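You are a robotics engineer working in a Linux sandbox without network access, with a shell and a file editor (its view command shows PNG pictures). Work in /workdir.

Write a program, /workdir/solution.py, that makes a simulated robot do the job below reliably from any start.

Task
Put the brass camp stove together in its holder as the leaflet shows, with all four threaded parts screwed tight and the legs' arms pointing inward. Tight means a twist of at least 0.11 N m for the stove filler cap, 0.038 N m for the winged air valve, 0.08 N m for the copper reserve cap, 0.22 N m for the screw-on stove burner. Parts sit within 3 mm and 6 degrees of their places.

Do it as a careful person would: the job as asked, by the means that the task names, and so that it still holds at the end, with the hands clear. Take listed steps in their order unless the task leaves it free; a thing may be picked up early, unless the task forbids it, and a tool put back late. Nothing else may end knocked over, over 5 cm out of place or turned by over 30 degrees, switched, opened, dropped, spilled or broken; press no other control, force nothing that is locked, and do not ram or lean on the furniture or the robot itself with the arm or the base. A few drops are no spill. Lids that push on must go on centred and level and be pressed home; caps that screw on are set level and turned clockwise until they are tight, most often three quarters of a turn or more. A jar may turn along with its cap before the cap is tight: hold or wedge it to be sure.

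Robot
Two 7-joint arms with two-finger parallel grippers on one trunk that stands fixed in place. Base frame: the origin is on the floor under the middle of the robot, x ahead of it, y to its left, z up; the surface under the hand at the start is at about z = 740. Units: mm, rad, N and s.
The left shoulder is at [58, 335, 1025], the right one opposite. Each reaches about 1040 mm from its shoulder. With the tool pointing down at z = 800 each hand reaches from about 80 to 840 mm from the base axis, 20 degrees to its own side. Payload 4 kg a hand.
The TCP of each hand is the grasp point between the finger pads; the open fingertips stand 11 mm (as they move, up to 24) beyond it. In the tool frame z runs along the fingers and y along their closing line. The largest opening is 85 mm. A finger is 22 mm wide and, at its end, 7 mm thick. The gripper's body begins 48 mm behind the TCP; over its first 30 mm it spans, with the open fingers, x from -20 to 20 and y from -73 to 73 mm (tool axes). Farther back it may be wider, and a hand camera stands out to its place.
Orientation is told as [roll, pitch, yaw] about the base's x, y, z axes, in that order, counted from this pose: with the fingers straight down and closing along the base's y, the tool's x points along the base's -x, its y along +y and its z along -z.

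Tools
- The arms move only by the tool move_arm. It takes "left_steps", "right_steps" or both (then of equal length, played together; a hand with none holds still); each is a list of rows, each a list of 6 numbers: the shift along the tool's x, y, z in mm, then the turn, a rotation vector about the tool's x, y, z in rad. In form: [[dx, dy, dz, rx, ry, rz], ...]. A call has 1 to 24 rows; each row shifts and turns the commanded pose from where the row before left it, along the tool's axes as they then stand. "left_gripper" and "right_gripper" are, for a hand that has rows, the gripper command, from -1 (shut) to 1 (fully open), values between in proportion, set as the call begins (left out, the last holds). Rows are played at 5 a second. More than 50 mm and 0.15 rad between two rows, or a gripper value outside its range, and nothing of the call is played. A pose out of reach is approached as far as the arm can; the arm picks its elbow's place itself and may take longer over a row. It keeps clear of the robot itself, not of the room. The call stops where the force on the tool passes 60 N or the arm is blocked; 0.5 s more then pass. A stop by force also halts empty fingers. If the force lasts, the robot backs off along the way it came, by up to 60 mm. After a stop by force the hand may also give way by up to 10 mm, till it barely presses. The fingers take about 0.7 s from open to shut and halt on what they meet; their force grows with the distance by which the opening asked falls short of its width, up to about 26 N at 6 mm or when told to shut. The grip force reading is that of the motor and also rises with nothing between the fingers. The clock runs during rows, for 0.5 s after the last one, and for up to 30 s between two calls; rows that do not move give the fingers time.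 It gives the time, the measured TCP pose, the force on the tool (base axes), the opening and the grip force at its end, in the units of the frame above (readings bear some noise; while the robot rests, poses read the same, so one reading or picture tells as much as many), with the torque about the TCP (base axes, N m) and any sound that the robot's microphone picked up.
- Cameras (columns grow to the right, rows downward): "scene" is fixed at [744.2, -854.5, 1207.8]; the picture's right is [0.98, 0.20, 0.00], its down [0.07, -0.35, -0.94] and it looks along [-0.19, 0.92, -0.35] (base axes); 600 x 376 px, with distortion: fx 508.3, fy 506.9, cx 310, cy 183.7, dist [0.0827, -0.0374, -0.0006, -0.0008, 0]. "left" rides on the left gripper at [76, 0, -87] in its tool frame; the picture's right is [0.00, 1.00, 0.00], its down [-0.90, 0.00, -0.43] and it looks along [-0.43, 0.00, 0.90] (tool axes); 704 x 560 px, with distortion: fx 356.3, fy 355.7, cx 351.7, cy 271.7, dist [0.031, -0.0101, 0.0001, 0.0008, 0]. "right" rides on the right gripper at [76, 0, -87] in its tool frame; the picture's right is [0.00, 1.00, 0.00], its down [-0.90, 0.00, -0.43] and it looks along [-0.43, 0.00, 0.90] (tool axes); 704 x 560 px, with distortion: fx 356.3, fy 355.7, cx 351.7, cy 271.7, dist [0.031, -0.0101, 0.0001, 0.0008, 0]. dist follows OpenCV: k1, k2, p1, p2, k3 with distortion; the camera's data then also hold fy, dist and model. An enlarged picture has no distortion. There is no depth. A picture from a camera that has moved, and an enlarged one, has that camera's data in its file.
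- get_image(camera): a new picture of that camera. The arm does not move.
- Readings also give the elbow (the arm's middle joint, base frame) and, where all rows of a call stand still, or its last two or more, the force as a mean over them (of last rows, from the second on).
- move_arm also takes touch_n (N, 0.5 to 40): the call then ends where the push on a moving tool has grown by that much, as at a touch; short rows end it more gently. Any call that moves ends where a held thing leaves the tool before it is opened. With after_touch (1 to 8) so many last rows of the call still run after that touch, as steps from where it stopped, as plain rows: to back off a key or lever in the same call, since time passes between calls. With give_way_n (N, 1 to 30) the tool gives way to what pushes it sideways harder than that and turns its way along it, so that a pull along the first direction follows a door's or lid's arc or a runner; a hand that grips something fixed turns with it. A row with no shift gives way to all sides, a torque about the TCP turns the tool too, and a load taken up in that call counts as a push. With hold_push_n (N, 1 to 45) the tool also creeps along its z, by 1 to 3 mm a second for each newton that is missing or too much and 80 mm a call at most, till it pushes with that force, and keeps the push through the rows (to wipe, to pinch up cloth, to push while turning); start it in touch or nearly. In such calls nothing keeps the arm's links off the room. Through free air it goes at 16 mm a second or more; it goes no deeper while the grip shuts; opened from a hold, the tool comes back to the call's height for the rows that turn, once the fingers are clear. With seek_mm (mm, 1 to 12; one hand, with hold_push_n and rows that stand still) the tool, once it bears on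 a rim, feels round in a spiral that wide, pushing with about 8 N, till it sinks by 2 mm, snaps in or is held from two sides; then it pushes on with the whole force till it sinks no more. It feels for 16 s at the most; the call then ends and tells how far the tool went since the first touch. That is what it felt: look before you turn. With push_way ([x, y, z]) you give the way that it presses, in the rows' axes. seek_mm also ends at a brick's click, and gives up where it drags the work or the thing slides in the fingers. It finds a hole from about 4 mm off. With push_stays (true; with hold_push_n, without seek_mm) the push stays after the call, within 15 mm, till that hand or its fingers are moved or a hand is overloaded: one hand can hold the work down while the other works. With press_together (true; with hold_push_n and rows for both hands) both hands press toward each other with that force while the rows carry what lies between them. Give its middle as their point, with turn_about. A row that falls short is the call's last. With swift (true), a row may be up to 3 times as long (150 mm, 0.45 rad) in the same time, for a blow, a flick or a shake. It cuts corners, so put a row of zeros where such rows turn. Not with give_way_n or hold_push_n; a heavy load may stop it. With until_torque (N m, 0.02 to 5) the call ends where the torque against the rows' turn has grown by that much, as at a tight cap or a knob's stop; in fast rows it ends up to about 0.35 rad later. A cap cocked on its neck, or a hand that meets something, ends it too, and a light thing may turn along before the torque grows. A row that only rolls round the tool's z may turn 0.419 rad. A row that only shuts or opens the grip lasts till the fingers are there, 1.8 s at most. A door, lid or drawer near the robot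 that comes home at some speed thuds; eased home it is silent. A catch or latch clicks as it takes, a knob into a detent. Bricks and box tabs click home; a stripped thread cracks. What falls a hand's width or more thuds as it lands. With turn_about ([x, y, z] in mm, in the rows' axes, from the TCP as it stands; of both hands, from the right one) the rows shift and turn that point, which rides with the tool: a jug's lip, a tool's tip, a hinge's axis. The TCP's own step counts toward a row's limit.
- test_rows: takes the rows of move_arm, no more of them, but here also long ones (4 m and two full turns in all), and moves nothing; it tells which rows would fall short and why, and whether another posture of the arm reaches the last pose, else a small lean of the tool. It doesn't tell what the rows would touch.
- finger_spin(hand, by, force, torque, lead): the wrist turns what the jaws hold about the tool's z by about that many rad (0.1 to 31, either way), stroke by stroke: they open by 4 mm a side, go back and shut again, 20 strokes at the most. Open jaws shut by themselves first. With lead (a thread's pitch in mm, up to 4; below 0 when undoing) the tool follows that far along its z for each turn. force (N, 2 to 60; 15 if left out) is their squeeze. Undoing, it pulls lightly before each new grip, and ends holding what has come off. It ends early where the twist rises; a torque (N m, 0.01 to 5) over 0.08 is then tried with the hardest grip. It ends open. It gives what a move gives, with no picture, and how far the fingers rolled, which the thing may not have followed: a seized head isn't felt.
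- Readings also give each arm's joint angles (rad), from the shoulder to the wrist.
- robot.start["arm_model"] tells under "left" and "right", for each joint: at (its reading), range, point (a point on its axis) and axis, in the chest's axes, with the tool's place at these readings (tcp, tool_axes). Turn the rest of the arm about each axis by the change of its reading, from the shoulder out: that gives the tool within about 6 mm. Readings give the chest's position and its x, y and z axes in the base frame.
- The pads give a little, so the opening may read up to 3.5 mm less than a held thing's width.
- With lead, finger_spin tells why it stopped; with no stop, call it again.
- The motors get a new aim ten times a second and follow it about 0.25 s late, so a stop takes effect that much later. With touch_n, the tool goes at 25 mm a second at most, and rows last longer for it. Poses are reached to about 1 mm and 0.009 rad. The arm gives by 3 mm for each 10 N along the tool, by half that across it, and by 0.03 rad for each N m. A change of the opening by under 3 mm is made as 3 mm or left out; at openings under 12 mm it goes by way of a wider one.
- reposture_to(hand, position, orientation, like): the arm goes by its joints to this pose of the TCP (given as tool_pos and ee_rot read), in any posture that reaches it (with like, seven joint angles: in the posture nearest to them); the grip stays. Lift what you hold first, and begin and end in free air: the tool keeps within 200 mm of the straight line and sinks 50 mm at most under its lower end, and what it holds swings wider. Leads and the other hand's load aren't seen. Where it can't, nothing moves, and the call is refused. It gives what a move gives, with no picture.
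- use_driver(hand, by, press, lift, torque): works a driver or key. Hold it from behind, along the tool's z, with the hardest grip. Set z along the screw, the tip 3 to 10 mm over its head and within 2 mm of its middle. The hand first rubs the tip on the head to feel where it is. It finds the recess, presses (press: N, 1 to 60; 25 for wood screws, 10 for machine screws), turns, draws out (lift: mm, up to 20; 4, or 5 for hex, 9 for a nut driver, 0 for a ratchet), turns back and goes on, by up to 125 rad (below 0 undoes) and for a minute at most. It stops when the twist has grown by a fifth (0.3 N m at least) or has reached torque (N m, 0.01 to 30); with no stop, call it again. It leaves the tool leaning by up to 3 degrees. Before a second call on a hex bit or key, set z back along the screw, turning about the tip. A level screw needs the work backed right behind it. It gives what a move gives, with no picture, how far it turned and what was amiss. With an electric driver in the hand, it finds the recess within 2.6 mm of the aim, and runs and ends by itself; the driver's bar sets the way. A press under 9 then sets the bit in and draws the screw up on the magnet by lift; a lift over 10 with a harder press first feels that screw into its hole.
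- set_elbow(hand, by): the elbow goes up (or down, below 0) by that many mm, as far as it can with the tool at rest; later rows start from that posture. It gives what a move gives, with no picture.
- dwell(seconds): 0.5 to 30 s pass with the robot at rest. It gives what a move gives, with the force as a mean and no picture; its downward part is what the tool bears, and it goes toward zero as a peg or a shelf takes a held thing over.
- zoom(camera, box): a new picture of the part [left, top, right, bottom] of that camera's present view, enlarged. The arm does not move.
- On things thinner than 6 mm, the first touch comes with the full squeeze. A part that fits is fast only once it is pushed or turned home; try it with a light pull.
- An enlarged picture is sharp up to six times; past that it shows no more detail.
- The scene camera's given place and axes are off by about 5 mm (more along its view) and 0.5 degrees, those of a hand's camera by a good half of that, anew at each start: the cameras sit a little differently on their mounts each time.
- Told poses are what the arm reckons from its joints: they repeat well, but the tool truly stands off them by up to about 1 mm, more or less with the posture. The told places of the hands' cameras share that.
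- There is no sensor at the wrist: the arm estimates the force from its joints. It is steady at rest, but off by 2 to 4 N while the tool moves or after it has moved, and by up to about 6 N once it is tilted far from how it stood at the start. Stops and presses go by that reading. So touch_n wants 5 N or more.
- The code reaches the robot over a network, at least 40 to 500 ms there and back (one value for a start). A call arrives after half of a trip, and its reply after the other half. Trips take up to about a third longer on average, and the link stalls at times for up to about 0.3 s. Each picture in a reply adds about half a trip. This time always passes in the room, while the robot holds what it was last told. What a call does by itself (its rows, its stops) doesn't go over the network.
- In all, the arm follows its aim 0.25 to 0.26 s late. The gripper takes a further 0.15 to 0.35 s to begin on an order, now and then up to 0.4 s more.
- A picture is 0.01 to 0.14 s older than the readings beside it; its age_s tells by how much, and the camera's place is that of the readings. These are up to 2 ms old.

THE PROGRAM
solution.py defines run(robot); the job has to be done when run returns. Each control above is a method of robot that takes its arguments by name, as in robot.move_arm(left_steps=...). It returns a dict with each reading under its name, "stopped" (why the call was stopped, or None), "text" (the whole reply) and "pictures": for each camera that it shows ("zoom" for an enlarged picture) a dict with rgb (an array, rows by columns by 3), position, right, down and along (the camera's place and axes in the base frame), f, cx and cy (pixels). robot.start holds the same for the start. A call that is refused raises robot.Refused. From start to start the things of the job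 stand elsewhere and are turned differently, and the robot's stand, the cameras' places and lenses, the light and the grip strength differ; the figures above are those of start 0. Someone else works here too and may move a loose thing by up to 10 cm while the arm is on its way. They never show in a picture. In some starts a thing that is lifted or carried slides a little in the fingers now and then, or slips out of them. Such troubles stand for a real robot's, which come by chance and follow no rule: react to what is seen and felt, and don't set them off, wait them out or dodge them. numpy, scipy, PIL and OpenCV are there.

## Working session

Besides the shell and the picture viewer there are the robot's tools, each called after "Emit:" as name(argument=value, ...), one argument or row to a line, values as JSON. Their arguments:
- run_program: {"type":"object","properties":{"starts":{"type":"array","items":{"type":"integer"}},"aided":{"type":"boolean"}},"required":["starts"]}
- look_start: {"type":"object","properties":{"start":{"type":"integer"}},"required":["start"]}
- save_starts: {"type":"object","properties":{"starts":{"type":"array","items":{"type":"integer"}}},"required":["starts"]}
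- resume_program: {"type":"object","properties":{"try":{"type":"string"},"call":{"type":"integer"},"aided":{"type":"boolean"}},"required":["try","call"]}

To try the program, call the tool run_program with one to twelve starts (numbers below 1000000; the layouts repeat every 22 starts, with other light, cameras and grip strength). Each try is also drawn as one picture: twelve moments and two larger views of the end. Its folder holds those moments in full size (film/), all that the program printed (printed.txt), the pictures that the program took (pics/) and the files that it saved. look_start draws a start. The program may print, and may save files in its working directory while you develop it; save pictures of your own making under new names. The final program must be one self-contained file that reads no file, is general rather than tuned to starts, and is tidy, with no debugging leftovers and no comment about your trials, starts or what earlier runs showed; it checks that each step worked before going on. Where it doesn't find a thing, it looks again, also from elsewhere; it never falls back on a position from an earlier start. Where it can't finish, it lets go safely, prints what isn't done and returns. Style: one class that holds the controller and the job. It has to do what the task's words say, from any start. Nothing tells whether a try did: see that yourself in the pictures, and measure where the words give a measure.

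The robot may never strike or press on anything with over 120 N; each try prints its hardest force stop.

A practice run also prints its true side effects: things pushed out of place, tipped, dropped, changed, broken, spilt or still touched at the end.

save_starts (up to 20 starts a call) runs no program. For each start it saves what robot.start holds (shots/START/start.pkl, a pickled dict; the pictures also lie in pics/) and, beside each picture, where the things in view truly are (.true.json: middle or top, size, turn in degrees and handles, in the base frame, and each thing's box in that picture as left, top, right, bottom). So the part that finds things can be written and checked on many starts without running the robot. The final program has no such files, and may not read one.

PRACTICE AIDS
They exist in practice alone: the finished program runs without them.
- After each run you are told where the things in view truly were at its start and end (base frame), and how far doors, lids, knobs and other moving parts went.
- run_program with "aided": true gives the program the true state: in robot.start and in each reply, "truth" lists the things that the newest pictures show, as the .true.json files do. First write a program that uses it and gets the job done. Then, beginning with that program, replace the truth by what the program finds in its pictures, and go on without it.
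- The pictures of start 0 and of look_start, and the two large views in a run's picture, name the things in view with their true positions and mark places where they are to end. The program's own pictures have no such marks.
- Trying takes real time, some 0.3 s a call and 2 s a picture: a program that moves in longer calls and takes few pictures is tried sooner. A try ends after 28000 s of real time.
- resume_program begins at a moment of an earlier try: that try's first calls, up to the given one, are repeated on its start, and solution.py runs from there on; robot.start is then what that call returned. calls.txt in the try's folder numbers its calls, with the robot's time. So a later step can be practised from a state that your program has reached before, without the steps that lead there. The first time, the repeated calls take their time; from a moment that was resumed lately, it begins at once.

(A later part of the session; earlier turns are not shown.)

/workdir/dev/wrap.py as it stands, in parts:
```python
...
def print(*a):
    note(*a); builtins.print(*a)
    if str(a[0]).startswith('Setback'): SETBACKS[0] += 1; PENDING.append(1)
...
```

```bash
cd /workdir; cat src/10_geometry.py src/30_arm.py
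```

```text
# ---------------------------------------------------------------- poses (4 x 4 matrices, mm)

def unit(v):
    v = np.asarray(v, float)
    return v / np.maximum(np.linalg.norm(v, axis=-1, keepdims=True), 1e-9)


def frame(at=(0, 0, 0), axes=None):
    pose = np.eye(4)
    pose[:3, 3] = at
    if axes is not None:
        pose[:3, :3] = axes
    return pose


def turned(axis, degrees):
    return frame(axes=Rotation.from_rotvec(np.multiply(axis, np.radians(degrees))).as_matrix())


def shifted(pose, by):
    return frame(by) @ pose


def apply(pose, points):
    return np.asarray(points, float) @ pose[:3, :3].T + pose[:3, 3]


def lattice(xs, ys, zs=(0,)):
    return np.array(list(itertools.product(xs, ys, zs)), float)


def spread(reach, step):
    return np.arange(-round(reach / step), round(reach / step) + 1) * step


def circle(count):
    """So many level directions, evenly spaced."""
    at = np.linspace(0, 2 * np.pi, count, endpoint=False)
    return np.c_[np.cos(at), np.sin(at), 0 * at]


def angle(a, b):
    return float(np.degrees(np.arccos(np.clip(unit(a) @ unit(b), -1, 1))))


def heading(v):
    return float(np.degrees(np.arctan2(v[1], v[0])))


def plumb(pose, pivot=0):
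    """The pose stood upright about the point at this height on its axis."""
    return frame(apply(pose, Z * pivot) - Z * pivot) @ turned(Z, heading(pose[:3, 0]))


def turn_between(a, b):
    """Rotation vector, in the axes of pose a, that turns it into pose b."""
    return Rotation.from_matrix(a[:3, :3].T @ b[:3, :3]).as_rotvec()


def gap_between(a, b):
    return np.linalg.norm(a[..., :3, 3] - b[..., :3, 3], axis=-1)


def turn_size(a, b):
    """The angle between poses, in rad."""
    return np.arccos(np.clip(((a[..., :3, :3] * b[..., :3, :3]).sum((-2, -1)) - 1) / 2, -1, 1))


def between(a, b, count):
    """Evenly spaced poses that lead from a to b in so many steps."""
    poses = np.tile(np.eye(4), (count + 1, 1, 1))
    poses[:, :3, 3] = np.linspace(a[:3, 3], b[:3, 3], count + 1)
    poses[:, :3, :3] = a[:3, :3] @ Rotation.from_rotvec(np.linspace(0, turn_between(a, b), count + 1)).as_matrix()
    return poses


# ---------------------------------------------------------------- shapes made of tubes and prisms

def tube(radius, z0, z1, bore=0.0, at=(0, 0), soft=(0, 0), pose=np.eye(4)):
    """Round solid along z; soft holds the fillets of its lower and upper rim."""
    return Record(pose=pose @ frame((*at, 0)), radius=radius, bore=bore, z=(z0, z1), soft=soft, corners=None)


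def prism(corners, z0, z1, soft=0.0, pose=np.eye(4)):
    """Convex polygon, its corners anticlockwise, drawn out along z."""
    corners = np.array(corners, float)
    middle = corners.mean(0)
    corners = corners - middle
    run = np.roll(corners, -1, 0) - corners
    walls = unit(np.c_[run[:, 1], -run[:, 0]])
    return Record(pose=pose @ frame((*middle, 0)), radius=np.linalg.norm(corners, axis=1).max(), bore=0.0,
                  z=(z0, z1), soft=(soft, soft), corners=corners, walls=walls, reach=(walls * corners).sum(1))


def box(x, y, z, soft=0.0, pose=np.eye(4)):
    (x0, x1), (y0, y1) = sorted(x), sorted(y)
    return prism([(x0, y0), (x1, y0), (x1, y1), (x0, y1)], *z, soft, pose)


def hexagon(flats, z0, z1, first=0.0):
    at = np.radians(first + 60 * np.arange(6))
    return prism(np.c_[np.cos(at), np.sin(at)] * flats / np.sqrt(3), z0, z1)


def placed(solids, pose):
    return [Record(**{**vars(s), "pose": pose @ s.pose}) for s in solids]


def distance(solids, points):
    """Distance from each point to the nearest solid, below zero inside one."""
    least = np.full(points.shape[:-1], 1e3)
    for s in solids:
        p = (points - s.pose[:3, 3]) @ s.pose[:3, :3]
        if s.corners is None:
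            r = np.hypot(p[..., 0], p[..., 1])
            side = np.maximum(r - s.radius, s.bore - r) if s.bore else r - s.radius
        else:
            side = (p[..., :2] @ s.walls.T - s.reach).max(-1)
        end = np.maximum(s.z[0] - p[..., 2], p[..., 2] - s.z[1])
        least = np.minimum(least, np.where((side > 0) & (end > 0), np.hypot(side, end), np.maximum(side, end)))
    return least


def ray_span(s, p, d, radius):
    """Where the rays p + t d enter and leave the endless column over a solid's outline."""
    if s.corners is None:
        a = (d[:, :2] ** 2).sum(1) + 1e-12
        b = (p[:, :2] * d[:, :2]).sum(1) / a
        root = b * b - ((p[:, :2] ** 2).sum(1) - radius ** 2) / a
        half = np.sqrt(np.maximum(root, 0))
        return np.where(root > 0, -b - half, 1e9), np.where(root > 0, -b + half, 1e9)
    rate = d[:, :2] @ s.walls.T + 1e-12
    t = (s.reach - p[:, :2] @ s.walls.T) / rate
    return np.where(rate < 0, t, -1e9).max(1), np.where(rate > 0, t, 1e9).min(1)


def hidden(solids, points, eye):
    """Tells for each point whether a solid lies between it and the eye."""
    out = np.zeros(len(points), bool)
    length = np.linalg.norm(eye - points, axis=1)
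    rays = (eye - points) / length[:, None]
    for s in solids:
        p, d = (points - s.pose[:3, 3]) @ s.pose[:3, :3], rays @ s.pose[:3, :3]
        t0, t1 = ((z - p[:, 2]) / (d[:, 2] + 1e-12) for z in s.z)
        enter, leave = ray_span(s, p, d, s.radius)
        enter = np.maximum(np.maximum(enter, np.minimum(t0, t1)), 0)
        leave = np.minimum(np.minimum(leave, np.maximum(t0, t1)), length)
        hit = leave > enter
        if s.bore:
            into, out_of = ray_span(s, p, d, s.bore)
            hit &= (enter < into) | (leave > out_of)
        out |= hit
    return out


def solid_edges(s, spacing, most):
    """Rows of point, normals of the two faces and fillet along the edges of one solid."""
    rows = []
    ends = list(zip(s.z, (-Z, Z), s.soft))
    if s.corners is None:
        for radius, way in ((s.radius, 1), (s.bore, -1)):
            if radius:
                for out in circle(max(10, int(2 * np.pi * radius / spacing))):
                    rows += [(*(out * radius + z * Z), *(out * way), *up, soft * (way > 0)) for z, up, soft in ends]
    else:
        def along(a, b):
            count = int(np.clip(np.linalg.norm(np.subtract(b, a)) / spacing, 2, most))
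            return np.linspace(a, b, 2 * count + 1)[1::2]
        for i, (corner, wall) in enumerate(zip(s.corners, s.walls)):
            rows += [(*corner, z[0], *wall, 0, *s.walls[i - 1], 0, s.soft[0]) for z in along(s.z[:1], s.z[1:])]
            for p in along(corner, s.corners[(i + 1) % len(s.corners)]):
                rows += [(*p, z, *wall, 0, *up, soft) for z, up, soft in ends]
    rows = np.array(rows)
    axes = s.pose[:3, :3].T
    return np.c_[apply(s.pose, rows[:, :3]), rows[:, 3:6] @ axes, rows[:, 6:9] @ axes, rows[:, 9]]


def shape(solids, spacing=2.0, plain=(), most=99):
    """A thing's solids with the edges that a camera can see; plain solids give no edges.

    Points lie on the edges at this spacing, but no more than most on a straight one.
    """
    every = [*solids, *plain]
    edges = np.vstack([solid_edges(s, spacing, most) for s in solids])
    p, a, b = edges[:, :3], edges[:, 3:6], edges[:, 6:9]
    free = np.minimum(distance(every, p + .3 * a - .1 * b), distance(every, p + .3 * b - .1 * a)) > 0
    flanks = [(*apply(s.pose, z * Z), *s.pose[:3, 2], s.radius) for s in solids if s.corners is None
              for z in np.arange(s.z[0] + s.soft[0] + .6, s.z[1] - s.soft[1] - .3,
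                                 max(spacing * .7, (s.z[1] - s.z[0]) / most / 3))]
    filling = np.random.default_rng(0).uniform(p.min(0), p.max(0), (9000, 3))
    return Record(solids=every, edges=edges[free], flanks=np.reshape(flanks, (-1, 7)), points=p, middle=p.mean(0),
                  core=filling[distance(every, filling) < 0][:40])


def outline(thing, pose, eye):
    """Points on the edges that show from the eye, and the direction across each edge."""
    eye = (eye - pose[:3, 3]) @ pose[:3, :3]
    p, a, b, soft = np.split(thing.edges, [3, 6, 9], axis=1)
    sight = unit(eye - p)
    front_a, front_b = (a * sight).sum(1), (b * sight).sum(1)
    across = unit(np.cross(np.cross(a, b), sight))
    across *= np.sign((across * (a + b)).sum(1, keepdims=True) + 1e-9)
    border = front_a * front_b < 0
    keep = border | ((np.minimum(front_a, front_b) > .08) & (soft[:, 0] < .6))
    clear = p + .25 * (a + b)
    p = np.where(border[:, None], p + soft * (across - a - b), p)
    found = [(p[keep], across[keep], clear[keep])]
    centre, axis, radius = np.split(thing.flanks, [3, 6], axis=1)
    away = eye - centre - ((eye - centre) * axis).sum(1, keepdims=True) * axis
    share = radius / np.maximum(np.linalg.norm(away, axis=1, keepdims=True), 1e-6)
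    keep = (share[:, 0] < .8) & (np.abs((unit(eye - centre) * axis).sum(1)) < .985)
    for side in (1, -1):
        out = unit(away) * share + side * np.cross(axis, unit(away)) * np.sqrt(np.maximum(1 - share ** 2, 0))
        found.append(((centre + radius * out)[keep], out[keep], (centre + (radius + .25) * out)[keep]))
    p, across, clear = (np.vstack(column) for column in zip(*found))
    seen = ~hidden(thing.solids, clear, eye)
    return apply(pose, p[seen]), across[seen] @ pose[:3, :3].T


# ---------------------------------------------------------------- the arms and hands

SIDES = {"left": 1, "right": -1}
CAMERAS = (*SIDES, "scene")
UPPER_ARM, FOREARM, WRIST_TO_TCP = 420.8, 314.3, 309.5
POINTING_DOWN = frame(axes=np.diag([-1.0, 1, -1]))
CAMERA = frame((76, 0, -87), np.array([[0, -.9026, -.4305], [1, 0, 0], [0, -.4305, .9026]]))
FULL_OPENING = 85.3
ELBOW_SWING = .3
PAD_LENGTH = 37.5


def shoulder(hand):
    return np.array([60, 330 * SIDES[hand], 1024.7])


def attitude(yaw, pitch=0.0, at=(0, 0, 0)):
    return frame(at) @ turned(Z, yaw) @ turned(Y, pitch) @ POINTING_DOWN


def fingertip(opening):
    """How far the fingertips stand beyond the TCP; the fingers swing on links."""
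    return -32.6 + np.sqrt(57.15 ** 2 - (opening / 2 - 5.1) ** 2)


def zyz(axes):
    return (np.arctan2(axes[..., 1, 2], axes[..., 0, 2]), np.arccos(np.clip(axes[..., 2, 2], -1, 1)),
            np.arctan2(axes[..., 2, 1], -axes[..., 2, 0]))


def posture(hand, poses, swing=ELBOW_SWING):
    """The arm for a stack of tool poses, with its elbow up and swung outward."""
    side, root = SIDES[hand], shoulder(hand)
    wrist = poses[:, :3, 3] - WRIST_TO_TCP * poses[:, :3, 2]
    span = np.linalg.norm(wrist - root, axis=1, keepdims=True)
    out = unit(wrist - root)
    up = unit(Z - out * out[:, 2:])
    up = up * np.cos(swing) + np.cross(up, out) * side * np.sin(swing)
    bend = np.clip((UPPER_ARM ** 2 + span ** 2 - FOREARM ** 2) / (2 * UPPER_ARM * span), -1, 1)
    upper = bend * out + np.sqrt(1 - bend ** 2) * up
    elbow = root + UPPER_ARM * upper
    lower, hinge = unit(wrist - elbow), np.cross(up, out)
    forearm = np.stack([np.cross(hinge, lower), hinge, lower], -1)
    a1, a2, a3 = zyz(np.stack([np.cross(hinge, upper), hinge, upper], -1))
    a4 = np.arccos(np.clip((upper * lower).sum(1), -1, 1))
    a5, a6, a7 = zyz(forearm.transpose(0, 2, 1) @ poses[:, :3, :3] * [-1, -1, 1])
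    span = span[:, 0]
    forward = (upper * unit(out * [1, 1, 0])).sum(1)
    slack = np.min([(731 - span) / 100, (span - 270) / 100, 2.9 - abs(a5), a6 - .2, 1.97 - a6, 2.92 - abs(a7),
                    4 * (forward - .12), (wrist[:, 0] - 150) / 100, (wrist[:, 1] * side + 220) / 100], axis=0)
    return Record(joints=np.c_[-side * a1, a2, side * a3, a4, side * a5, a6, side * a7], slack=slack, wrist=wrist,
                  span_room=(731 - span) / 100, elbow=elbow, forearm=forearm, wrist_angles=np.c_[a5, a6, a7])


def sweep(hand, start, goal, by_joints):
    """Tool poses from start to goal; by_joints, the wrist turns the way its joints' ranges allow."""
    ends = posture(hand, np.array([start, goal]))
    turn = np.linalg.norm(np.diff(ends.wrist_angles, axis=0)) if by_joints else turn_size(start, goal)
    poses = between(start, goal, int(max(gap_between(start, goal) / 12, turn / .068)) + 1)
    if by_joints:
        wrists = np.zeros_like(poses)
        wrists[:, :3, 3] = np.linspace(*ends.wrist, len(poses))
        bends = Rotation.from_euler("ZYZ", np.linspace(*ends.wrist_angles, len(poses))).as_matrix()
        poses[:, :3, :3] = posture(hand, wrists).forearm @ bends * [-1, -1, 1]
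    return poses


def hand_solids(opening):
    """What of the hand can hide things from a camera, in the tool frame."""
    half, tip = opening / 2, fingertip(opening)
    solids = [box((-16, 16), (-40, 40), (-100, -51)), tube(45, -330, -100)]
    for side in (1, -1):
        links = [(half + 1, tip - 37), (6, -81), (62, -90), (half + 33, tip - 46), (half + 14, tip - 37)]
        solids += [box((-11.4, 11.4), (side * (half + .3), side * (half + 7.5)), (tip - PAD_LENGTH, tip + .6)),
                   box((-8, 8), (side * (half + 6), side * (half + 14)), (tip - PAD_LENGTH, tip - 5)),
                   prism(links, -20, 20, pose=frame(axes=np.c_[side * Y, Z, side * X]))]
    return solids


def hand_balls(opening):
    """Rows of centre and radius that fill the hand and wrist, in the tool frame."""
    half, tip = opening / 2, fingertip(opening)

    def grid(xs, ys, zs, radius):
        return [(x, y, z, radius) for x in xs for y in ys for z in zs]

    balls = grid([0], [0], range(-135, -330, -30), 50) + grid([0], (-20, 0, 20), (-75, -100), 25)
    balls += grid((55, 82), [0], [-102], 25) + grid([-42], (-10, 10), (-92, -110), 22)
    balls += grid([60], (-34, -12, 12, 34), [-153], 27)
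    for side in (1, -1):
        balls += grid(np.linspace(-11, 11, 5), side * (half + np.array([0, 7])), tip - np.array([0, 4, 9, 15]), 0)
        balls += grid((-7.5, 0, 7.5), [side * (half + 3.5)], tip - np.arange(19, 38, 5), 3.5)
        balls += grid((-4, 4), [side * (half + 9.5)], tip - np.arange(10, 38, 6), 4)
        for a, b in (((half + 9, tip - 45), (13, -81)), ((half + 25, tip - 50), (60, -82))):
            balls += [(x, side * y, z, 10) for x in (-11, 0, 11) for y, z in np.linspace(a, b, 5)]
    return np.array(balls)


def clearance(hand, poses, balls, solids, limit=25.0):
    """For each tool pose, the least room between the arm with its balls and the table or the solids."""
    arm = posture(hand, poses)
    forearm = arm.wrist[:, None] + np.linspace(.12, 1, 8)[:, None] * (arm.elbow - arm.wrist)[:, None]
    centres = np.concatenate([balls[:, :3] @ poses[:, :3, :3].transpose(0, 2, 1) + poses[:, None, :3, 3], forearm], 1)
    radii = np.r_[balls[:, 3], np.linspace(60, 95, 8)]
    room = np.minimum((centres[..., 2] - radii).min(1, initial=1e4) - TABLE, limit)
    groups = np.arange(0, len(radii), 12)
    low = np.minimum.reduceat(centres - radii[:, None], groups, 1)
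    high = np.maximum.reduceat(centres + radii[:, None], groups, 1)
    for s in solids:
        middle = apply(s.pose, Z * sum(s.z) / 2)
        extent = np.abs(s.pose[:3, 2]) * (s.z[1] - s.z[0]) / 2 + s.radius * np.linalg.norm(s.pose[:3, :2], axis=1)
        apart = np.maximum(low - (middle + extent), middle - extent - high).max(2)
        pose, group = np.nonzero(apart < room[:, None])
        if len(pose):
            ball = np.minimum(groups[group, None] + np.arange(12), len(radii) - 1)
            np.minimum.at(room, pose, (distance([s], centres[pose[:, None], ball]) - radii[ball]).min(1))
    return room


def load_balls(kind, in_hand):
    """Balls without radius on the edges and the round walls of a held part, in the tool frame."""
    flanks = kind.shape.flanks[:, None]
    walls = (flanks[..., :3] + flanks[..., 6:] * circle(17)).reshape(-1, 3)
    points = np.vstack([each[::len(each) // 120 + 1] for each in (kind.shape.points, walls)])
    return np.c_[apply(in_hand, points), np.zeros(len(points))]


def parking(hand):
    return attitude(60 * SIDES[hand], 0, (420, 500 * SIDES[hand], 1060))


def raised(hand, poses, lift):
    """The poses lifted by so much and moved toward or away from the shoulder as far as the arm's reach demands."""
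    out = poses[..., :3, 3] - WRIST_TO_TCP * poses[..., :3, 2] - shoulder(hand)
    level, height = np.linalg.norm(out[..., :2], axis=-1), out[..., 2] + lift
    nearest = 72 + np.sqrt(np.maximum(FOREARM ** 2 - (405 - height) ** 2, 0))
    farthest = np.sqrt(np.maximum(725 ** 2 - height ** 2, 0))
    poses = poses.copy()
    poses[..., :3, 3] += Z * lift + unit(out * [1, 1, 0]) * (np.clip(level, nearest, farthest) - level)[..., None]
    return poses


def stride(a, b):
    """About how far the hand's parts move between poses."""
    return np.maximum(gap_between(a, b), 175 * turn_size(a, b))


def lifted_way(hand, line, balls, solids, margin, strain, load):
    """The best way along a line of tool poses that rises above it where there is more room, or None.

    It keeps the margin to the solids and uses up so much strain of the arm's reserve in reach.
    A load, given by its size, is carried low and slowly, so that it comes to no harm if it slips,
    and a large one with a wide berth, as it may slide and swing far in the fingers.
    """
    lifts = np.arange(0, max(1100 - line[:, 2, 3].min(), 30), 12)
    poses = np.concatenate([raised(hand, line, lift) for lift in lifts])
    index = np.arange(len(poses)).reshape(len(lifts), -1)
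    here, there = index[0, [0, -1]]
    poses[[here, there]] = line[[0, -1]]
    arm, room = posture(hand, poses), clearance(hand, poses, balls, solids, 60)
    needed = np.minimum(*(room[end] - .5 + margin / 90 * stride(poses, poses[end]) for end in (here, there)))
    good = (room > np.minimum(needed, margin)) & (arm.slack + strain > min(0, arm.slack[[here, there]].min() - .05))
    berth = max(22, .85 * load) if load else 35
    toll = 1 + (berth / np.maximum(room, 3)) ** 3 + bool(load) * (poses[:, 2, 3] - TABLE) / 100
    a, b = np.hstack([(one.ravel(), other.ravel()) for one, other in (
        (index[:, :-1], index[:, 1:]), (index[:-1], index[1:]),
        (index[:-1, :-1], index[1:, 1:]), (index[1:, :-1], index[:-1, 1:]))])
    joined = good[a] & good[b] & (abs(arm.wrist_angles[a] - arm.wrist_angles[b]).max(1) < .25)
    a, b = a[joined], b[joined]
    graph = sparse.csr_matrix(((stride(poses[a], poses[b]) + .1) * (toll[a] + toll[b]), (a, b)), (len(poses),) * 2)
    onward = csgraph.dijkstra(graph, False, there, return_predecessors=True)[1]
    way = [poses[here]]
    while here != there:
        if onward[here] < 0:
            return None
        ahead = poses[onward[here]]
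        if gap_between(way[-1], ahead) > np.clip(.8 * room[here], 17.5, 25 if load else 48) \
                or turn_size(way[-1], ahead) > .145:
            way.append(poses[here])
        here = onward[here]
    return [*way[1:], poses[there]]


def route(hand, start, goal, balls, solids, load):
    """Poses from start to goal that keep the arm in reach and clear of the solids, or None."""
    if clearance(hand, goal[None], balls, solids)[0] < 0:
        return None
    back = frame((0, 0, -70))
    middle = (start + goal)[:3, 3] / 2
    detours = [[], [start @ back, goal @ back]]
    detours += [[start @ back, attitude(yaw, 0, at), goal @ back]
                for at in (middle, (520, 80 * SIDES[hand], middle[2])) for yaw in (0, 90, 270, 180)]
    for care, detour, by_joints in itertools.product(((14, 0), (6, .06), (3, .15)), detours, (False, True)):
        stops = [start, *detour, goal]
        line = np.concatenate([sweep(hand, a, b, by_joints) for a, b in zip(stops, stops[1:])])
        if abs(np.diff(posture(hand, line).wrist_angles, axis=0)).max() < 1:
            way = lifted_way(hand, line, balls, solids, *care, load)
            if way:
                return way
    return None


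def effort(hand, poses, start):
    """About how many seconds it takes to get to each pose."""
    winding = abs(posture(hand, poses).wrist_angles - posture(hand, start[None]).wrist_angles).max(1)
    return np.max([gap_between(start, poses) / 150, turn_size(start, poses) / .5, winding / .5], axis=0)


def standpoints(hand, point, backs, balls, solids, lowest):
    """Free tool poses that point at the point from these distances."""
    leans = [np.eye(4)] + [turned(Z, at) @ turned(Y, tilt) @ turned(Z, -at)
                           for tilt in (20, 40) for at in range(0, 360, 45)]
    poses = np.array([frame(point) @ lean @ attitude(yaw) @ frame((0, 0, -back))
                      for lean in leans for yaw in range(0, 360, 30) for back in backs])
    poses = poses[(posture(hand, poses).slack > .15) & (poses[:, 2, 3] > lowest)]
    return poses[clearance(hand, poses, balls, solids) > 20]


def pick_standpoints(hand, poses, start, points, solids, count, twist=0.0, axis=Z):
    """Some poses near each other that show the points from different sides, none of them square to the axis.

    With twist, the poses are also differently turned.
    """
    if not len(poses):
        return []
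    eyes = (poses @ CAMERA)[:, :3, 3]
    sights = unit(eyes - points.mean(0))
    rays = np.repeat(eyes, len(points), 0)
    covered = hidden(solids, np.tile(points, (len(eyes), 1)), rays).reshape(len(eyes), -1).mean(1)
    cost = 30 * covered + 25 * np.maximum(.72 - sights[:, 2], 0) + np.linalg.norm(eyes - points.mean(0), axis=1) / 60
    cost += 25 * np.maximum(.5 - abs(sights @ axis), 0)
    sights = np.c_[sights, twist * poses[:, :3, 0]]
    apart, chosen = np.full(len(poses), .85 + twist), []
    for _ in range(count):
        best = np.argmin(cost + effort(hand, poses, chosen[-1] if chosen else start) - 16 * apart)
        chosen.append(poses[best])
        apart = np.minimum(apart, np.linalg.norm(sights - sights[best], axis=1))
    return chosen
```

```bash
cd /workdir; python3 - <<'E'
import ast,re,collections
src=open('solution.py').read(); t=ast.parse(src)
names=collections.Counter(re.findall(r'\b[A-Za-z_]\w*\b',src))
for n in ast.walk(t):
    if isinstance(n,ast.FunctionDef):
        if names[n.name]<2: print('unused def',n.name)
        used={x.id for x in ast.walk(n) if isinstance(x,ast.Name) and isinstance(x.ctx,ast.Load)}
        for a in n.args.args:
            if a.arg not in used and a.arg!='self': print('unused arg',n.name,a.arg)
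        for x in ast.walk(n):
            if isinstance(x,ast.Name) and isinstance(x.ctx,ast.Store) and x.id not in used and x.id!='_': print('unused var',n.name,x.id)
for n in t.body:
    if isinstance(n,ast.Assign):
        for x in ast.walk(n):
            if isinstance(x,ast.Name) and isinstance(x.ctx,ast.Store) and names[x.id]<2: print('unused const',x.id)
print([n.name for n in t.body if isinstance(n,ast.ClassDef)])
E
grep -n -i "start \|trial\|truth\|debug" solution.py
```

```text
unused def __init__
['StoveJob']
416:    """Tool poses from start to goal; by_joints, the wrist turns the way its joints' ranges allow."""
545:    """Poses from start to goal that keep the arm in reach and clear of the solids, or None."""
549:    middle = (start + goal)[:3, 3] / 2
550:    detours = [[], [start @ back, goal @ back]]
551:    detours += [[start @ back, attitude(yaw, 0, at), goal @ back]
1693:            start = self.tool() if hand == self.hand else attitude(0, 0, part.pose[:3, 3] + Z * 100)
1881:        count, start = int(np.ceil(abs(by) / pace)), heading(self.tool()[:3, 0])
1883:        rolled = np.radians(start - heading(self.tool()[:3, 0]))
```

```bash
cd /workdir; cp solution.py dev/solution_050.py; rm -rf dev/src_v9; cp -r src dev/src_v9; md5sum solution.py
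```

```text
3d542ecb89b2717131cd181f9aa79d91  solution.py
```

Emit:
run_program(
  starts=[210,211,212,213,214,215,216,217,218,219,220,221],
  aided=false,
)

```text
start 210: the program ran to its end; ended at 1546 s after 877 calls; force stops 0; side effects: none; picture: runs/050_start210/film.png
truly, at the start (base frame, mm): spirit cup middle [456.0, -78.0, 746.0], turned -53.0 degrees; inner flame cap middle [686.0, -264.0, 749.0], turned -59.0 degrees; black outer flame cap middle [714.0, 83.0, 752.0], turned -78.0 degrees; stove windshield middle [383.0, 134.0, 787.0], turned -47.0 degrees; stove leg middle [330.0, 98.0, 820.0], turned -137.0 degrees; stove leg middle [364.0, 61.0, 820.0], turned -137.0 degrees; stove leg middle [399.0, 25.0, 820.0], turned -137.0 degrees; iron pot ring middle [502.0, 190.0, 768.0], turned -47.0 degrees; stove filler cap middle [791.0, -244.0, 751.0], turned 170.0 degrees; winged air valve middle [530.0, -153.0, 746.0], turned 144.0 degrees; copper reserve cap middle [901.0, -73.0, 749.0], turned 6.0 degrees; screw-on stove burner middle [546.0, -126.0, 757.0], turned -117.0 degrees; stove frame board middle [436.0, 129.0, 756.0], turned -47.0 degrees; brass stove body middle [610.0, 22.0, 796.0], turned -45.0 degrees
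truly, at the end (base frame, mm): spirit cup middle [601.0, 22.0, 833.0], turned 7.0 degrees; inner flame cap middle [601.0, 21.0, 879.0], turned -106.0 degrees; black outer flame cap middle [601.0, 21.0, 882.0], turned -93.0 degrees; stove windshield middle [602.0, 22.0, 850.0], turned -107.0 degrees; stove leg middle [640.0, 61.0, 851.0], turned 45.0 degrees; stove leg middle [547.0, 36.0, 851.0], turned 164.0 degrees; stove leg middle [615.0, -32.0, 851.0], turned -75.0 degrees; iron pot ring middle [602.0, 22.0, 914.0], turned 15.0 degrees; stove filler cap middle [569.0, -10.0, 828.0], turned 144.0 degrees; winged air valve middle [569.0, -10.0, 842.0], turned -150.0 degrees; copper reserve cap middle [589.0, 65.0, 824.0], turned 100.0 degrees; screw-on stove burner middle [601.0, 22.0, 857.0], turned -83.0 degrees
The stove is put together.

start 211: the program ran to its end; ended at 1751 s after 1010 calls; force stops 0; side effects: none; picture: runs/050_start211/film.png
truly, at the start (base frame, mm): spirit cup middle [381.0, 134.0, 758.0], turned -177.0 degrees; inner flame cap middle [569.0, -248.0, 749.0], turned 11.0 degrees; black outer flame cap middle [568.0, -81.0, 758.0], turned -36.0 degrees; stove windshield middle [357.0, -50.0, 781.0], turned 24.0 degrees; stove leg middle [295.0, 109.0, 820.0], turned -132.0 degrees; stove leg middle [332.0, 75.0, 820.0], turned -132.0 degrees; stove leg middle [369.0, 42.0, 820.0], turned -132.0 degrees; iron pot ring middle [458.0, 215.0, 768.0], turned -42.0 degrees; stove filler cap middle [424.0, -91.0, 751.0], turned 103.0 degrees; winged air valve middle [509.0, -210.0, 746.0], turned -75.0 degrees; copper reserve cap middle [498.0, -144.0, 749.0], turned -118.0 degrees; screw-on stove burner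 middle [839.0, -105.0, 758.0], turned -177.0 degrees; brass stove body middle [575.0, 57.0, 796.0], turned -45.0 degrees; stove frame board middle [398.0, 148.0, 756.0], turned -42.0 degrees; stove leaflet middle [752.0, 262.0, 873.0], turned -50.0 degrees; stove burner board middle [678.0, -97.0, 751.0], turned -44.0 degrees
truly, at the end (base frame, mm): spirit cup middle [566.0, 57.0, 833.0], turned -178.0 degrees; black outer flame cap middle [566.0, 56.0, 882.0], turned 67.0 degrees; stove windshield middle [565.0, 56.0, 850.0], turned 56.0 degrees; stove leg middle [605.0, 96.0, 851.0], turned 44.0 degrees; stove leg middle [512.0, 71.0, 851.0], turned 165.0 degrees; stove leg middle [579.0, 3.0, 851.0], turned -75.0 degrees; iron pot ring middle [566.0, 57.0, 914.0], turned 15.0 degrees; stove filler cap middle [533.0, 25.0, 828.0], turned 58.0 degrees; winged air valve middle [533.0, 25.0, 842.0], turned 179.0 degrees; copper reserve cap middle [554.0, 100.0, 824.0], turned -74.0 degrees; screw-on stove burner middle [566.0, 57.0, 857.0], turned -149.0 degrees; light switch rocker middle [802.0, 660.0, 1193.0], turned to 7.0 degrees (shut -7.0, open 7.0)
truly, parts that move: light switch rocker turns from -7 (shut) to 7 (open) degrees: 7 at the start, 7 to 7 on the way, 7 at the end; door lever turns from 0 (shut) to 40 (open) degrees: -0 at the start, -0 to -0 on the way, -0 at the end
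Setback with the reserve cap: it is no longer where it was.
The stove is put together.

start 212: the program ran to its end; ended at 1597 s after 931 calls; force stops 0; side effects: none; picture: runs/050_start212/film.png
truly, at the start (base frame, mm): spirit cup middle [439.0, -160.0, 746.0], turned -57.0 degrees; inner flame cap middle [629.0, 69.0, 749.0], turned 77.0 degrees; black outer flame cap middle [491.0, -80.0, 752.0], turned -82.0 degrees; stove windshield middle [407.0, 93.0, 787.0], turned -47.0 degrees; stove leg middle [354.0, 58.0, 820.0], turned -137.0 degrees; stove leg middle [388.0, 21.0, 820.0], turned -137.0 degrees; stove leg middle [422.0, -16.0, 820.0], turned -137.0 degrees; iron pot ring middle [526.0, 148.0, 768.0], turned -47.0 degrees; stove filler cap middle [841.0, -91.0, 751.0], turned -81.0 degrees; winged air valve middle [524.0, -149.0, 746.0], turned -23.0 degrees; copper reserve cap middle [690.0, -114.0, 751.0], turned -135.0 degrees; screw-on stove burner middle [579.0, -316.0, 757.0], turned 1.0 degrees; stove frame board middle [460.0, 87.0, 756.0], turned -47.0 degrees; brass stove body middle [610.0, -49.0, 796.0], turned -45.0 degrees; stove burner board middle [720.0, -213.0, 751.0], turned -44.0 degrees
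truly, at the end (base frame, mm): spirit cup middle [601.0, -50.0, 833.0], turned -12.0 degrees; inner flame cap middle [600.0, -49.0, 879.0], turned 91.0 degrees; black outer flame cap middle [600.0, -49.0, 882.0], turned -39.0 degrees; stove windshield middle [601.0, -50.0, 850.0], turned -104.0 degrees; stove leg middle [639.0, -10.0, 851.0], turned 45.0 degrees; stove leg middle [546.0, -35.0, 851.0], turned 165.0 degrees; stove leg middle [615.0, -103.0, 851.0], turned -75.0 degrees; iron pot ring middle [600.0, -48.0, 914.0], turned -165.0 degrees; stove filler cap middle [569.0, -81.0, 828.0], turned -17.0 degrees; winged air valve middle [569.0, -81.0, 842.0], turned 150.0 degrees; copper reserve cap middle [588.0, -6.0, 824.0], turned -123.0 degrees; screw-on stove burner middle [600.0, -50.0, 857.0], turned -106.0 degrees
The stove is put together.

start 213: the program ran to its end; ended at 1565 s after 882 calls; force stops 0; side effects: none; picture: runs/050_start213/film.png
truly, at the start (base frame, mm): spirit cup middle [514.0, -67.0, 746.0], turned 133.0 degrees; inner flame cap middle [643.0, -211.0, 749.0], turned -171.0 degrees; black outer flame cap middle [809.0, -144.0, 764.0], turned 53.0 degrees; stove windshield middle [393.0, 5.0, 782.0], turned -61.0 degrees; stove leg middle [382.0, 132.0, 820.0], turned -132.0 degrees; stove leg middle [419.0, 99.0, 820.0], turned -132.0 degrees; stove leg middle [456.0, 65.0, 820.0], turned -132.0 degrees; iron pot ring middle [545.0, 239.0, 768.0], turned -42.0 degrees; stove filler cap middle [855.0, -25.0, 763.0], turned -153.0 degrees; winged air valve middle [698.0, 173.0, 746.0], turned -130.0 degrees; copper reserve cap middle [798.0, 35.0, 761.0], turned 104.0 degrees; screw-on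 stove burner middle [750.0, -243.0, 757.0], turned -165.0 degrees; stove frame board middle [485.0, 172.0, 756.0], turned -42.0 degrees; brass stove body middle [645.0, 57.0, 796.0], turned -45.0 degrees; stove leaflet middle [895.0, 258.0, 873.0], turned -46.0 degrees
truly, at the end (base frame, mm): spirit cup middle [636.0, 57.0, 833.0], turned 133.0 degrees; black outer flame cap middle [637.0, 56.0, 882.0], turned 68.0 degrees; stove windshield middle [637.0, 55.0, 850.0], turned -13.0 degrees; stove leg middle [676.0, 95.0, 851.0], turned 45.0 degrees; stove leg middle [582.0, 71.0, 851.0], turned 164.0 degrees; stove leg middle [650.0, 2.0, 851.0], turned -75.0 degrees; iron pot ring middle [636.0, 55.0, 914.0], turned -45.0 degrees; stove filler cap middle [604.0, 24.0, 828.0], turned 168.0 degrees; winged air valve middle [604.0, 24.0, 842.0], turned 150.0 degrees; copper reserve cap middle [625.0, 100.0, 824.0], turned 149.0 degrees; screw-on stove burner middle [636.0, 56.0, 857.0], turned -113.0 degrees
The stove is put together.

start 214: the program ran to its end; ended at 5863 s after 2226 calls; force stops 0; side effects: st board a tipped; st board a on the floor; st leg2 on the floor; st ring on the floor; picture: runs/050_start214/film.png
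truly, at the start (base frame, mm): spirit cup middle [368.0, -14.0, 746.0], turned -116.0 degrees; inner flame cap middle [461.0, -61.0, 749.0], turned -123.0 degrees; black outer flame cap middle [655.0, -260.0, 757.0], turned -35.0 degrees; stove windshield middle [356.0, 186.0, 787.0], turned -47.0 degrees; stove leg middle [303.0, 150.0, 820.0], turned -137.0 degrees; stove leg middle [337.0, 114.0, 820.0], turned -137.0 degrees; stove leg middle [372.0, 77.0, 820.0], turned -137.0 degrees; iron pot ring middle [474.0, 243.0, 768.0], turned -47.0 degrees; stove filler cap middle [776.0, -187.0, 751.0], turned -38.0 degrees; winged air valve middle [692.0, 137.0, 746.0], turned -33.0 degrees; copper reserve cap middle [509.0, -17.0, 749.0], turned -21.0 degrees; screw-on stove burner middle [424.0, 9.0, 757.0], turned 166.0 degrees; stove frame board middle [409.0, 181.0, 756.0], turned -47.0 degrees; brass stove body middle [575.0, 57.0, 796.0], turned -45.0 degrees; stove leaflet middle [766.0, 276.0, 873.0], turned -42.0 degrees; stove burner board middle [702.0, -102.0, 751.0], turned -44.0 degrees
truly, at the end (base frame, mm): spirit cup middle [566.0, 57.0, 833.0], turned 169.0 degrees; inner flame cap middle [567.0, 57.0, 879.0], turned -123.0 degrees; black outer flame cap middle [566.0, 56.0, 882.0], turned -17.0 degrees; stove windshield middle [565.0, 57.0, 850.0], turned -63.0 degrees; stove leg middle [606.0, 96.0, 851.0], turned 45.0 degrees; stove leg middle [581.0, 2.0, 851.0], turned -75.0 degrees; stove leg middle [141.0, 545.0, 15.0], turned 93.0 degrees; iron pot ring middle [611.0, 654.0, 6.0], turned 151.0 degrees; stove filler cap middle [535.0, 25.0, 828.0], turned 0.0 degrees; winged air valve middle [535.0, 25.0, 842.0], turned 180.0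 degrees; copper reserve cap middle [555.0, 100.0, 824.0], turned -39.0 degrees; screw-on stove burner middle [567.0, 56.0, 857.0], turned -151.0 degrees; light switch rocker middle [802.0, 660.0, 1193.0], turned to 7.0 degrees (shut -7.0, open 7.0)
truly, parts that move: light switch rocker turns from -7 (shut) to 7 (open) degrees: 7 at the start, 7 to 7 on the way, 7 at the end; door lever turns from 0 (shut) to 40 (open) degrees: -0 at the start, -0 to -0 on the way, -0 at the end
Setback with the leg: it slipped in the fingers.
Setback with the leg: there is no way to take hold of it.
Setback with the leg: the fingers met something on the way to it.
Setback with the leg: the arm did not get there.
Stopped: the leg was not found.
Not done: seating the leg, seating the pot ring.

start 215: the program ran to its end; ended at 1472 s after 924 calls; force stops 0; side effects: none; picture: runs/050_start215/film.png
truly, at the start (base frame, mm): spirit cup middle [374.0, -33.0, 746.0], turned 174.0 degrees; inner flame cap middle [693.0, -90.0, 749.0], turned 135.0 degrees; black outer flame cap middle [660.0, 30.0, 752.0], turned 31.0 degrees; stove windshield middle [496.0, 179.0, 787.0], turned 172.0 degrees; stove leg middle [428.0, 234.0, 820.0], turned 176.0 degrees; stove leg middle [424.0, 184.0, 820.0], turned 176.0 degrees; stove leg middle [421.0, 134.0, 820.0], turned 176.0 degrees; iron pot ring middle [612.0, 171.0, 768.0], turned -94.0 degrees; stove filler cap middle [445.0, -63.0, 751.0], turned 117.0 degrees; winged air valve middle [359.0, -173.0, 758.0], turned 31.0 degrees; copper reserve cap middle [423.0, -253.0, 761.0], turned -70.0 degrees; screw-on stove burner middle [674.0, -300.0, 757.0], turned 54.0 degrees; stove frame board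 middle [522.0, 177.0, 756.0], turned -94.0 degrees; stove burner board middle [469.0, -239.0, 751.0], turned -90.0 degrees; brass stove body middle [547.0, -16.0, 796.0], turned -90.0 degrees
truly, at the end (base frame, mm): spirit cup middle [541.0, -10.0, 833.0], turned 144.0 degrees; inner flame cap middle [540.0, -9.0, 879.0], turned 119.0 degrees; black outer flame cap middle [540.0, -9.0, 882.0], turned 106.0 degrees; stove windshield middle [540.0, -8.0, 850.0], turned 63.0 degrees; stove leg middle [596.0, -10.0, 851.0], turned 0.0 degrees; stove leg middle [513.0, 39.0, 851.0], turned 120.0 degrees; stove leg middle [512.0, -58.0, 851.0], turned -120.0 degrees; iron pot ring middle [541.0, -10.0, 914.0], turned -30.0 degrees; stove filler cap middle [495.0, -9.0, 828.0], turned -171.0 degrees; winged air valve middle [495.0, -9.0, 842.0], turned 14.0 degrees; copper reserve cap middle [563.0, 29.0, 824.0], turned -50.0 degrees; screw-on stove burner middle [540.0, -10.0, 857.0], turned -20.0 degrees; stove burner board middle [469.0, -239.0, 751.0], turned -90.0 degrees
The stove is put together.

start 216: the program ran to its end; ended at 1604 s after 939 calls; force stops 0; side effects: none; picture: runs/050_start216/film.png
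truly, at the start (base frame, mm): spirit cup middle [423.0, 21.0, 746.0], turned -54.0 degrees; inner flame cap middle [699.0, -182.0, 749.0], turned -32.0 degrees; black outer flame cap middle [626.0, -211.0, 752.0], turned 33.0 degrees; stove windshield middle [371.0, 273.0, 787.0], turned 113.0 degrees; stove leg middle [315.0, 228.0, 820.0], turned -139.0 degrees; stove leg middle [348.0, 190.0, 820.0], turned -139.0 degrees; stove leg middle [381.0, 153.0, 820.0], turned -139.0 degrees; iron pot ring middle [491.0, 313.0, 768.0], turned -49.0 degrees; stove filler cap middle [457.0, -25.0, 751.0], turned 135.0 degrees; winged air valve middle [706.0, 218.0, 746.0], turned 70.0 degrees; copper reserve cap middle [479.0, -76.0, 749.0], turned -38.0 degrees; screw-on stove burner middle [802.0, 40.0, 769.0], turned -103.0 degrees; stove frame board middle [423.0, 255.0, 756.0], turned -49.0 degrees; brass stove body middle [575.0, 128.0, 796.0], turned -45.0 degrees; stove leaflet middle [792.0, 366.0, 873.0], turned -56.0 degrees
truly, at the end (base frame, mm): spirit cup middle [565.0, 128.0, 833.0], turned -83.0 degrees; black outer flame cap middle [565.0, 127.0, 882.0], turned 3.0 degrees; stove windshield middle [565.0, 127.0, 850.0], turned 117.0 degrees; stove leg middle [605.0, 168.0, 851.0], turned 45.0 degrees; stove leg middle [512.0, 142.0, 851.0], turned 165.0 degrees; stove leg middle [580.0, 74.0, 851.0], turned -75.0 degrees; iron pot ring middle [566.0, 127.0, 914.0], turned -45.0 degrees; stove filler cap middle [534.0, 96.0, 828.0], turned 120.0 degrees; winged air valve middle [534.0, 96.0, 842.0], turned 150.0 degrees; screw-on stove burner middle [566.0, 128.0, 857.0], turned -169.0 degrees; stove frame board middle [423.0, 254.0, 756.0],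 turned -49.0 degrees
The stove is put together.

start 217: the program ran to its end; ended at 1864 s after 887 calls; force stops 0; side effects: none; picture: runs/050_start217/film.png
truly, at the start (base frame, mm): spirit cup middle [410.0, 160.0, 758.0], turned 57.0 degrees; inner flame cap middle [845.0, -94.0, 749.0], turned 81.0 degrees; black outer flame cap middle [588.0, -233.0, 752.0], turned -50.0 degrees; stove windshield middle [435.0, -30.0, 775.0], turned 47.0 degrees; stove leg middle [331.0, 150.0, 820.0], turned -133.0 degrees; stove leg middle [367.0, 116.0, 820.0], turned -133.0 degrees; stove leg middle [404.0, 82.0, 820.0], turned -133.0 degrees; iron pot ring middle [496.0, 253.0, 768.0], turned -43.0 degrees; stove filler cap middle [489.0, -151.0, 751.0], turned -176.0 degrees; winged air valve middle [553.0, -206.0, 746.0], turned -43.0 degrees; copper reserve cap middle [761.0, 28.0, 761.0], turned 40.0 degrees; screw-on stove burner middle [630.0, -106.0, 769.0], turned 100.0 degrees; brass stove body middle [575.0, 57.0, 796.0], turned -45.0 degrees; stove frame board middle [434.0, 187.0, 756.0], turned -43.0 degrees; stove leaflet middle [754.0, 318.0, 873.0], turned -42.0 degrees; stove burner board middle [681.0, -79.0, 751.0], turned -43.0 degrees
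truly, at the end (base frame, mm): spirit cup middle [565.0, 56.0, 833.0], turned -4.0 degrees; black outer flame cap middle [565.0, 57.0, 882.0], turned -20.0 degrees; stove windshield middle [565.0, 58.0, 850.0], turned 32.0 degrees; stove leg middle [604.0, 96.0, 851.0], turned 45.0 degrees; stove leg middle [511.0, 70.0, 851.0], turned 165.0 degrees; stove leg middle [579.0, 2.0, 851.0], turned -75.0 degrees; iron pot ring middle [566.0, 56.0, 914.0], turned 15.0 degrees; stove filler cap middle [533.0, 24.0, 828.0], turned 114.0 degrees; winged air valve middle [533.0, 24.0, 842.0], turned -165.0 degrees; copper reserve cap middle [553.0, 100.0, 824.0], turned -34.0 degrees; screw-on stove burner middle [565.0, 56.0, 857.0], turned 2.0 degrees; light switch rocker middle [802.0, 660.0, 1193.0], turned to 7.0 degrees (shut -7.0, open 7.0); stove frame board middle [434.0, 187.0, 756.0], turned -43.0 degrees; stove leaflet middle [754.0, 318.0, 873.0], turned -42.0 degrees; door lever middle [609.0, 907.0, 1021.0], turned to -0.0 degrees (shut 0.0, open 40.0)
truly, parts that move: light switch rocker turns from -7 (shut) to 7 (open) degrees: 7 at the start, 7 to 7 on the way, 7 at the end; door lever turns from 0 (shut) to 40 (open) degrees: -0 at the start, -0 to -0 on the way, -0 at the end
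The stove is put together.

start 218: the program ran to its end; ended at 1585 s after 877 calls; force stops 0; side effects: none; picture: runs/050_start218/film.png
truly, at the start (base frame, mm): spirit cup middle [387.0, -109.0, 746.0], turned -65.0 degrees; inner flame cap middle [727.0, 106.0, 749.0], turned -136.0 degrees; black outer flame cap middle [590.0, -282.0, 752.0], turned 67.0 degrees; stove windshield middle [531.0, 227.0, 787.0], turned 20.0 degrees; stove leg middle [462.0, 288.0, 820.0], turned 179.0 degrees; stove leg middle [460.0, 238.0, 820.0], turned 179.0 degrees; stove leg middle [459.0, 188.0, 820.0], turned 179.0 degrees; iron pot ring middle [649.0, 234.0, 768.0], turned -91.0 degrees; stove filler cap middle [412.0, 40.0, 751.0], turned 45.0 degrees; winged air valve middle [410.0, -244.0, 746.0], turned 100.0 degrees; copper reserve cap middle [517.0, -93.0, 761.0], turned 139.0 degrees; screw-on stove burner middle [440.0, 114.0, 758.0], turned 172.0 degrees; stove frame board middle [559.0, 235.0, 756.0], turned -91.0 degrees; brass stove body middle [597.0, 34.0, 796.0], turned -90.0 degrees; stove burner board middle [576.0, -141.0, 751.0], turned -89.0 degrees
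truly, at the end (base frame, mm): spirit cup middle [591.0, 40.0, 833.0], turned -64.0 degrees; inner flame cap middle [591.0, 40.0, 879.0], turned 149.0 degrees; black outer flame cap middle [591.0, 40.0, 882.0], turned 73.0 degrees; stove windshield middle [590.0, 40.0, 850.0], turned 17.0 degrees; stove leg middle [647.0, 40.0, 851.0], turned 0.0 degrees; stove leg middle [562.0, 89.0, 851.0], turned 119.0 degrees; stove leg middle [563.0, -8.0, 851.0], turned -120.0 degrees; iron pot ring middle [591.0, 40.0, 914.0], turned -30.0 degrees; stove filler cap middle [546.0, 40.0, 828.0], turned 83.0 degrees; winged air valve middle [546.0, 40.0, 842.0], turned -136.0 degrees; copper reserve cap middle [613.0, 79.0, 824.0], turned 109.0 degrees; screw-on stove burner middle [591.0, 40.0, 857.0], turned -135.0 degrees; stove frame board middle [559.0, 235.0, 756.0], turned -91.0 degrees
The stove is put together.

start 219: the program ran to its end; ended at 1562 s after 909 calls; force stops 0; side effects: none; picture: runs/050_start219/film.png
truly, at the start (base frame, mm): spirit cup middle [404.0, 116.0, 746.0], turned 74.0 degrees; inner flame cap middle [568.0, -91.0, 761.0], turned -19.0 degrees; black outer flame cap middle [489.0, 14.0, 752.0], turned 98.0 degrees; stove windshield middle [362.0, 298.0, 775.0], turned 65.0 degrees; stove leg middle [458.0, 286.0, 820.0], turned -179.0 degrees; stove leg middle [460.0, 236.0, 820.0], turned -179.0 degrees; stove leg middle [461.0, 186.0, 820.0], turned -179.0 degrees; iron pot ring middle [648.0, 241.0, 768.0], turned -89.0 degrees; stove filler cap middle [430.0, -248.0, 751.0], turned -135.0 degrees; winged air valve middle [674.0, -277.0, 746.0], turned 139.0 degrees; copper reserve cap middle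 [465.0, 63.0, 749.0], turned -175.0 degrees; screw-on stove burner middle [380.0, -142.0, 758.0], turned 57.0 degrees; stove frame board middle [558.0, 238.0, 756.0], turned -89.0 degrees; stove burner board middle [565.0, -145.0, 751.0], turned -91.0 degrees; brass stove body middle [597.0, 34.0, 796.0], turned -90.0 degrees
truly, at the end (base frame, mm): spirit cup middle [590.0, 41.0, 833.0], turned -2.0 degrees; inner flame cap middle [590.0, 40.0, 879.0], turned -79.0 degrees; black outer flame cap middle [590.0, 41.0, 882.0], turned -143.0 degrees; stove windshield middle [590.0, 40.0, 850.0], turned 35.0 degrees; stove leg middle [646.0, 40.0, 851.0], turned 0.0 degrees; stove leg middle [562.0, 89.0, 851.0], turned 120.0 degrees; stove leg middle [562.0, -8.0, 851.0], turned -120.0 degrees; iron pot ring middle [591.0, 40.0, 914.0], turned -30.0 degrees; stove filler cap middle [545.0, 41.0, 828.0], turned -148.0 degrees; winged air valve middle [545.0, 41.0, 842.0], turned 59.0 degrees; copper reserve cap middle [613.0, 79.0, 824.0], turned -163.0 degrees; stove frame board middle [558.0, 238.0, 756.0], turned -89.0 degrees
The stove is put together.

start 220: the program ran to its end; ended at 2078 s after 990 calls; force stops 0; side effects: none; picture: runs/050_start220/film.png
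truly, at the start (base frame, mm): spirit cup middle [523.0, -96.0, 746.0], turned -8.0 degrees; inner flame cap middle [821.0, 16.0, 750.0], turned -40.0 degrees; black outer flame cap middle [906.0, -68.0, 755.0], turned -75.0 degrees; stove windshield middle [414.0, 151.0, 787.0], turned -41.0 degrees; stove leg middle [364.0, 110.0, 820.0], turned -131.0 degrees; stove leg middle [402.0, 77.0, 820.0], turned -131.0 degrees; stove leg middle [439.0, 44.0, 820.0], turned -131.0 degrees; iron pot ring middle [526.0, 218.0, 768.0], turned -41.0 degrees; stove filler cap middle [513.0, -177.0, 751.0], turned -140.0 degrees; winged air valve middle [703.0, 121.0, 746.0], turned -3.0 degrees; copper reserve cap middle [831.0, -43.0, 761.0], turned 127.0 degrees; screw-on stove burner middle [587.0, -255.0, 758.0], turned -78.0 degrees; stove frame board middle [467.0, 150.0, 756.0], turned -41.0 degrees; brass stove body middle [610.0, 22.0, 796.0], turned -45.0 degrees; stove leaflet middle [794.0, 253.0, 873.0], turned -50.0 degrees; stove burner board middle [731.0, -118.0, 751.0], turned -45.0 degrees
truly, at the end (base frame, mm): spirit cup middle [600.0, 21.0, 833.0], turned 21.0 degrees; black outer flame cap middle [601.0, 21.0, 882.0], turned -5.0 degrees; stove windshield middle [602.0, 20.0, 850.0], turned -70.0 degrees; stove leg middle [640.0, 60.0, 851.0], turned 45.0 degrees; stove leg middle [546.0, 36.0, 851.0], turned 164.0 degrees; stove leg middle [615.0, -33.0, 851.0], turned -75.0 degrees; iron pot ring middle [602.0, 21.0, 914.0], turned 15.0 degrees; stove filler cap middle [569.0, -11.0, 828.0], turned -104.0 degrees; winged air valve middle [569.0, -11.0, 842.0], turned -164.0 degrees; copper reserve cap middle [589.0, 65.0, 824.0], turned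 121.0 degrees; screw-on stove burner middle [600.0, 21.0, 857.0], turned -160.0 degrees
The stove is put together.

start 221: the program ran to its end; ended at 1911 s after 1060 calls; force stops 0; side effects: none; picture: runs/050_start221/film.png
truly, at the start (base frame, mm): spirit cup middle [422.0, -60.0, 746.0], turned -157.0 degrees; inner flame cap middle [646.0, -144.0, 761.0], turned 150.0 degrees; black outer flame cap middle [582.0, -272.0, 755.0], turned 135.0 degrees; stove windshield middle [374.0, 190.0, 787.0], turned -48.0 degrees; stove leg middle [321.0, 154.0, 820.0], turned -138.0 degrees; stove leg middle [355.0, 118.0, 820.0], turned -138.0 degrees; stove leg middle [388.0, 81.0, 820.0], turned -138.0 degrees; iron pot ring middle [493.0, 245.0, 768.0], turned -48.0 degrees; stove filler cap middle [494.0, -11.0, 751.0], turned -109.0 degrees; winged air valve middle [767.0, 53.0, 746.0], turned -84.0 degrees; copper reserve cap middle [739.0, 4.0, 751.0], turned -32.0 degrees; screw-on stove burner middle [444.0, -126.0, 757.0], turned 154.0 degrees; stove frame board middle [427.0, 184.0, 756.0], turned -48.0 degrees; brass stove body middle [575.0, 57.0, 796.0], turned -45.0 degrees; stove burner board middle [691.0, -148.0, 751.0], turned -34.0 degrees; stove leaflet middle [762.0, 316.0, 873.0], turned -32.0 degrees
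truly, at the end (base frame, mm): spirit cup middle [566.0, 57.0, 833.0], turned -142.0 degrees; inner flame cap middle [566.0, 57.0, 879.0], turned 149.0 degrees; black outer flame cap middle [565.0, 56.0, 882.0], turned 71.0 degrees; stove windshield middle [566.0, 57.0, 850.0], turned -73.0 degrees; stove leg middle [605.0, 96.0, 851.0], turned 44.0 degrees; stove leg middle [512.0, 72.0, 851.0], turned 164.0 degrees; stove leg middle [580.0, 3.0, 851.0], turned -76.0 degrees; iron pot ring middle [566.0, 58.0, 914.0], turned 14.0 degrees; stove filler cap middle [534.0, 25.0, 828.0], turned 140.0 degrees; winged air valve middle [534.0, 25.0, 842.0], turned -151.0 degrees; copper reserve cap middle [554.0, 100.0, 824.0], turned 7.0 degrees; screw-on stove burner middle [566.0, 57.0, 857.0], turned 108.0 degrees; light switch rocker middle [802.0, 660.0, 1193.0], turned to 7.0 degrees (shut -7.0, open 7.0); stove frame board middle [427.0, 184.0, 756.0], turned -48.0 degrees
truly, parts that move: light switch rocker turns from -7 (shut) to 7 (open) degrees: 7 at the start, 7 to 7 on the way, 7 at the end; door lever turns from 0 (shut) to 40 (open) degrees: -0 at the start, -0 to -0 on the way, -0 at the end
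Setback with the filler cap: it slipped in the fingers.
Setback with the windshield: it slipped in the fingers.
The stove is put together.
```

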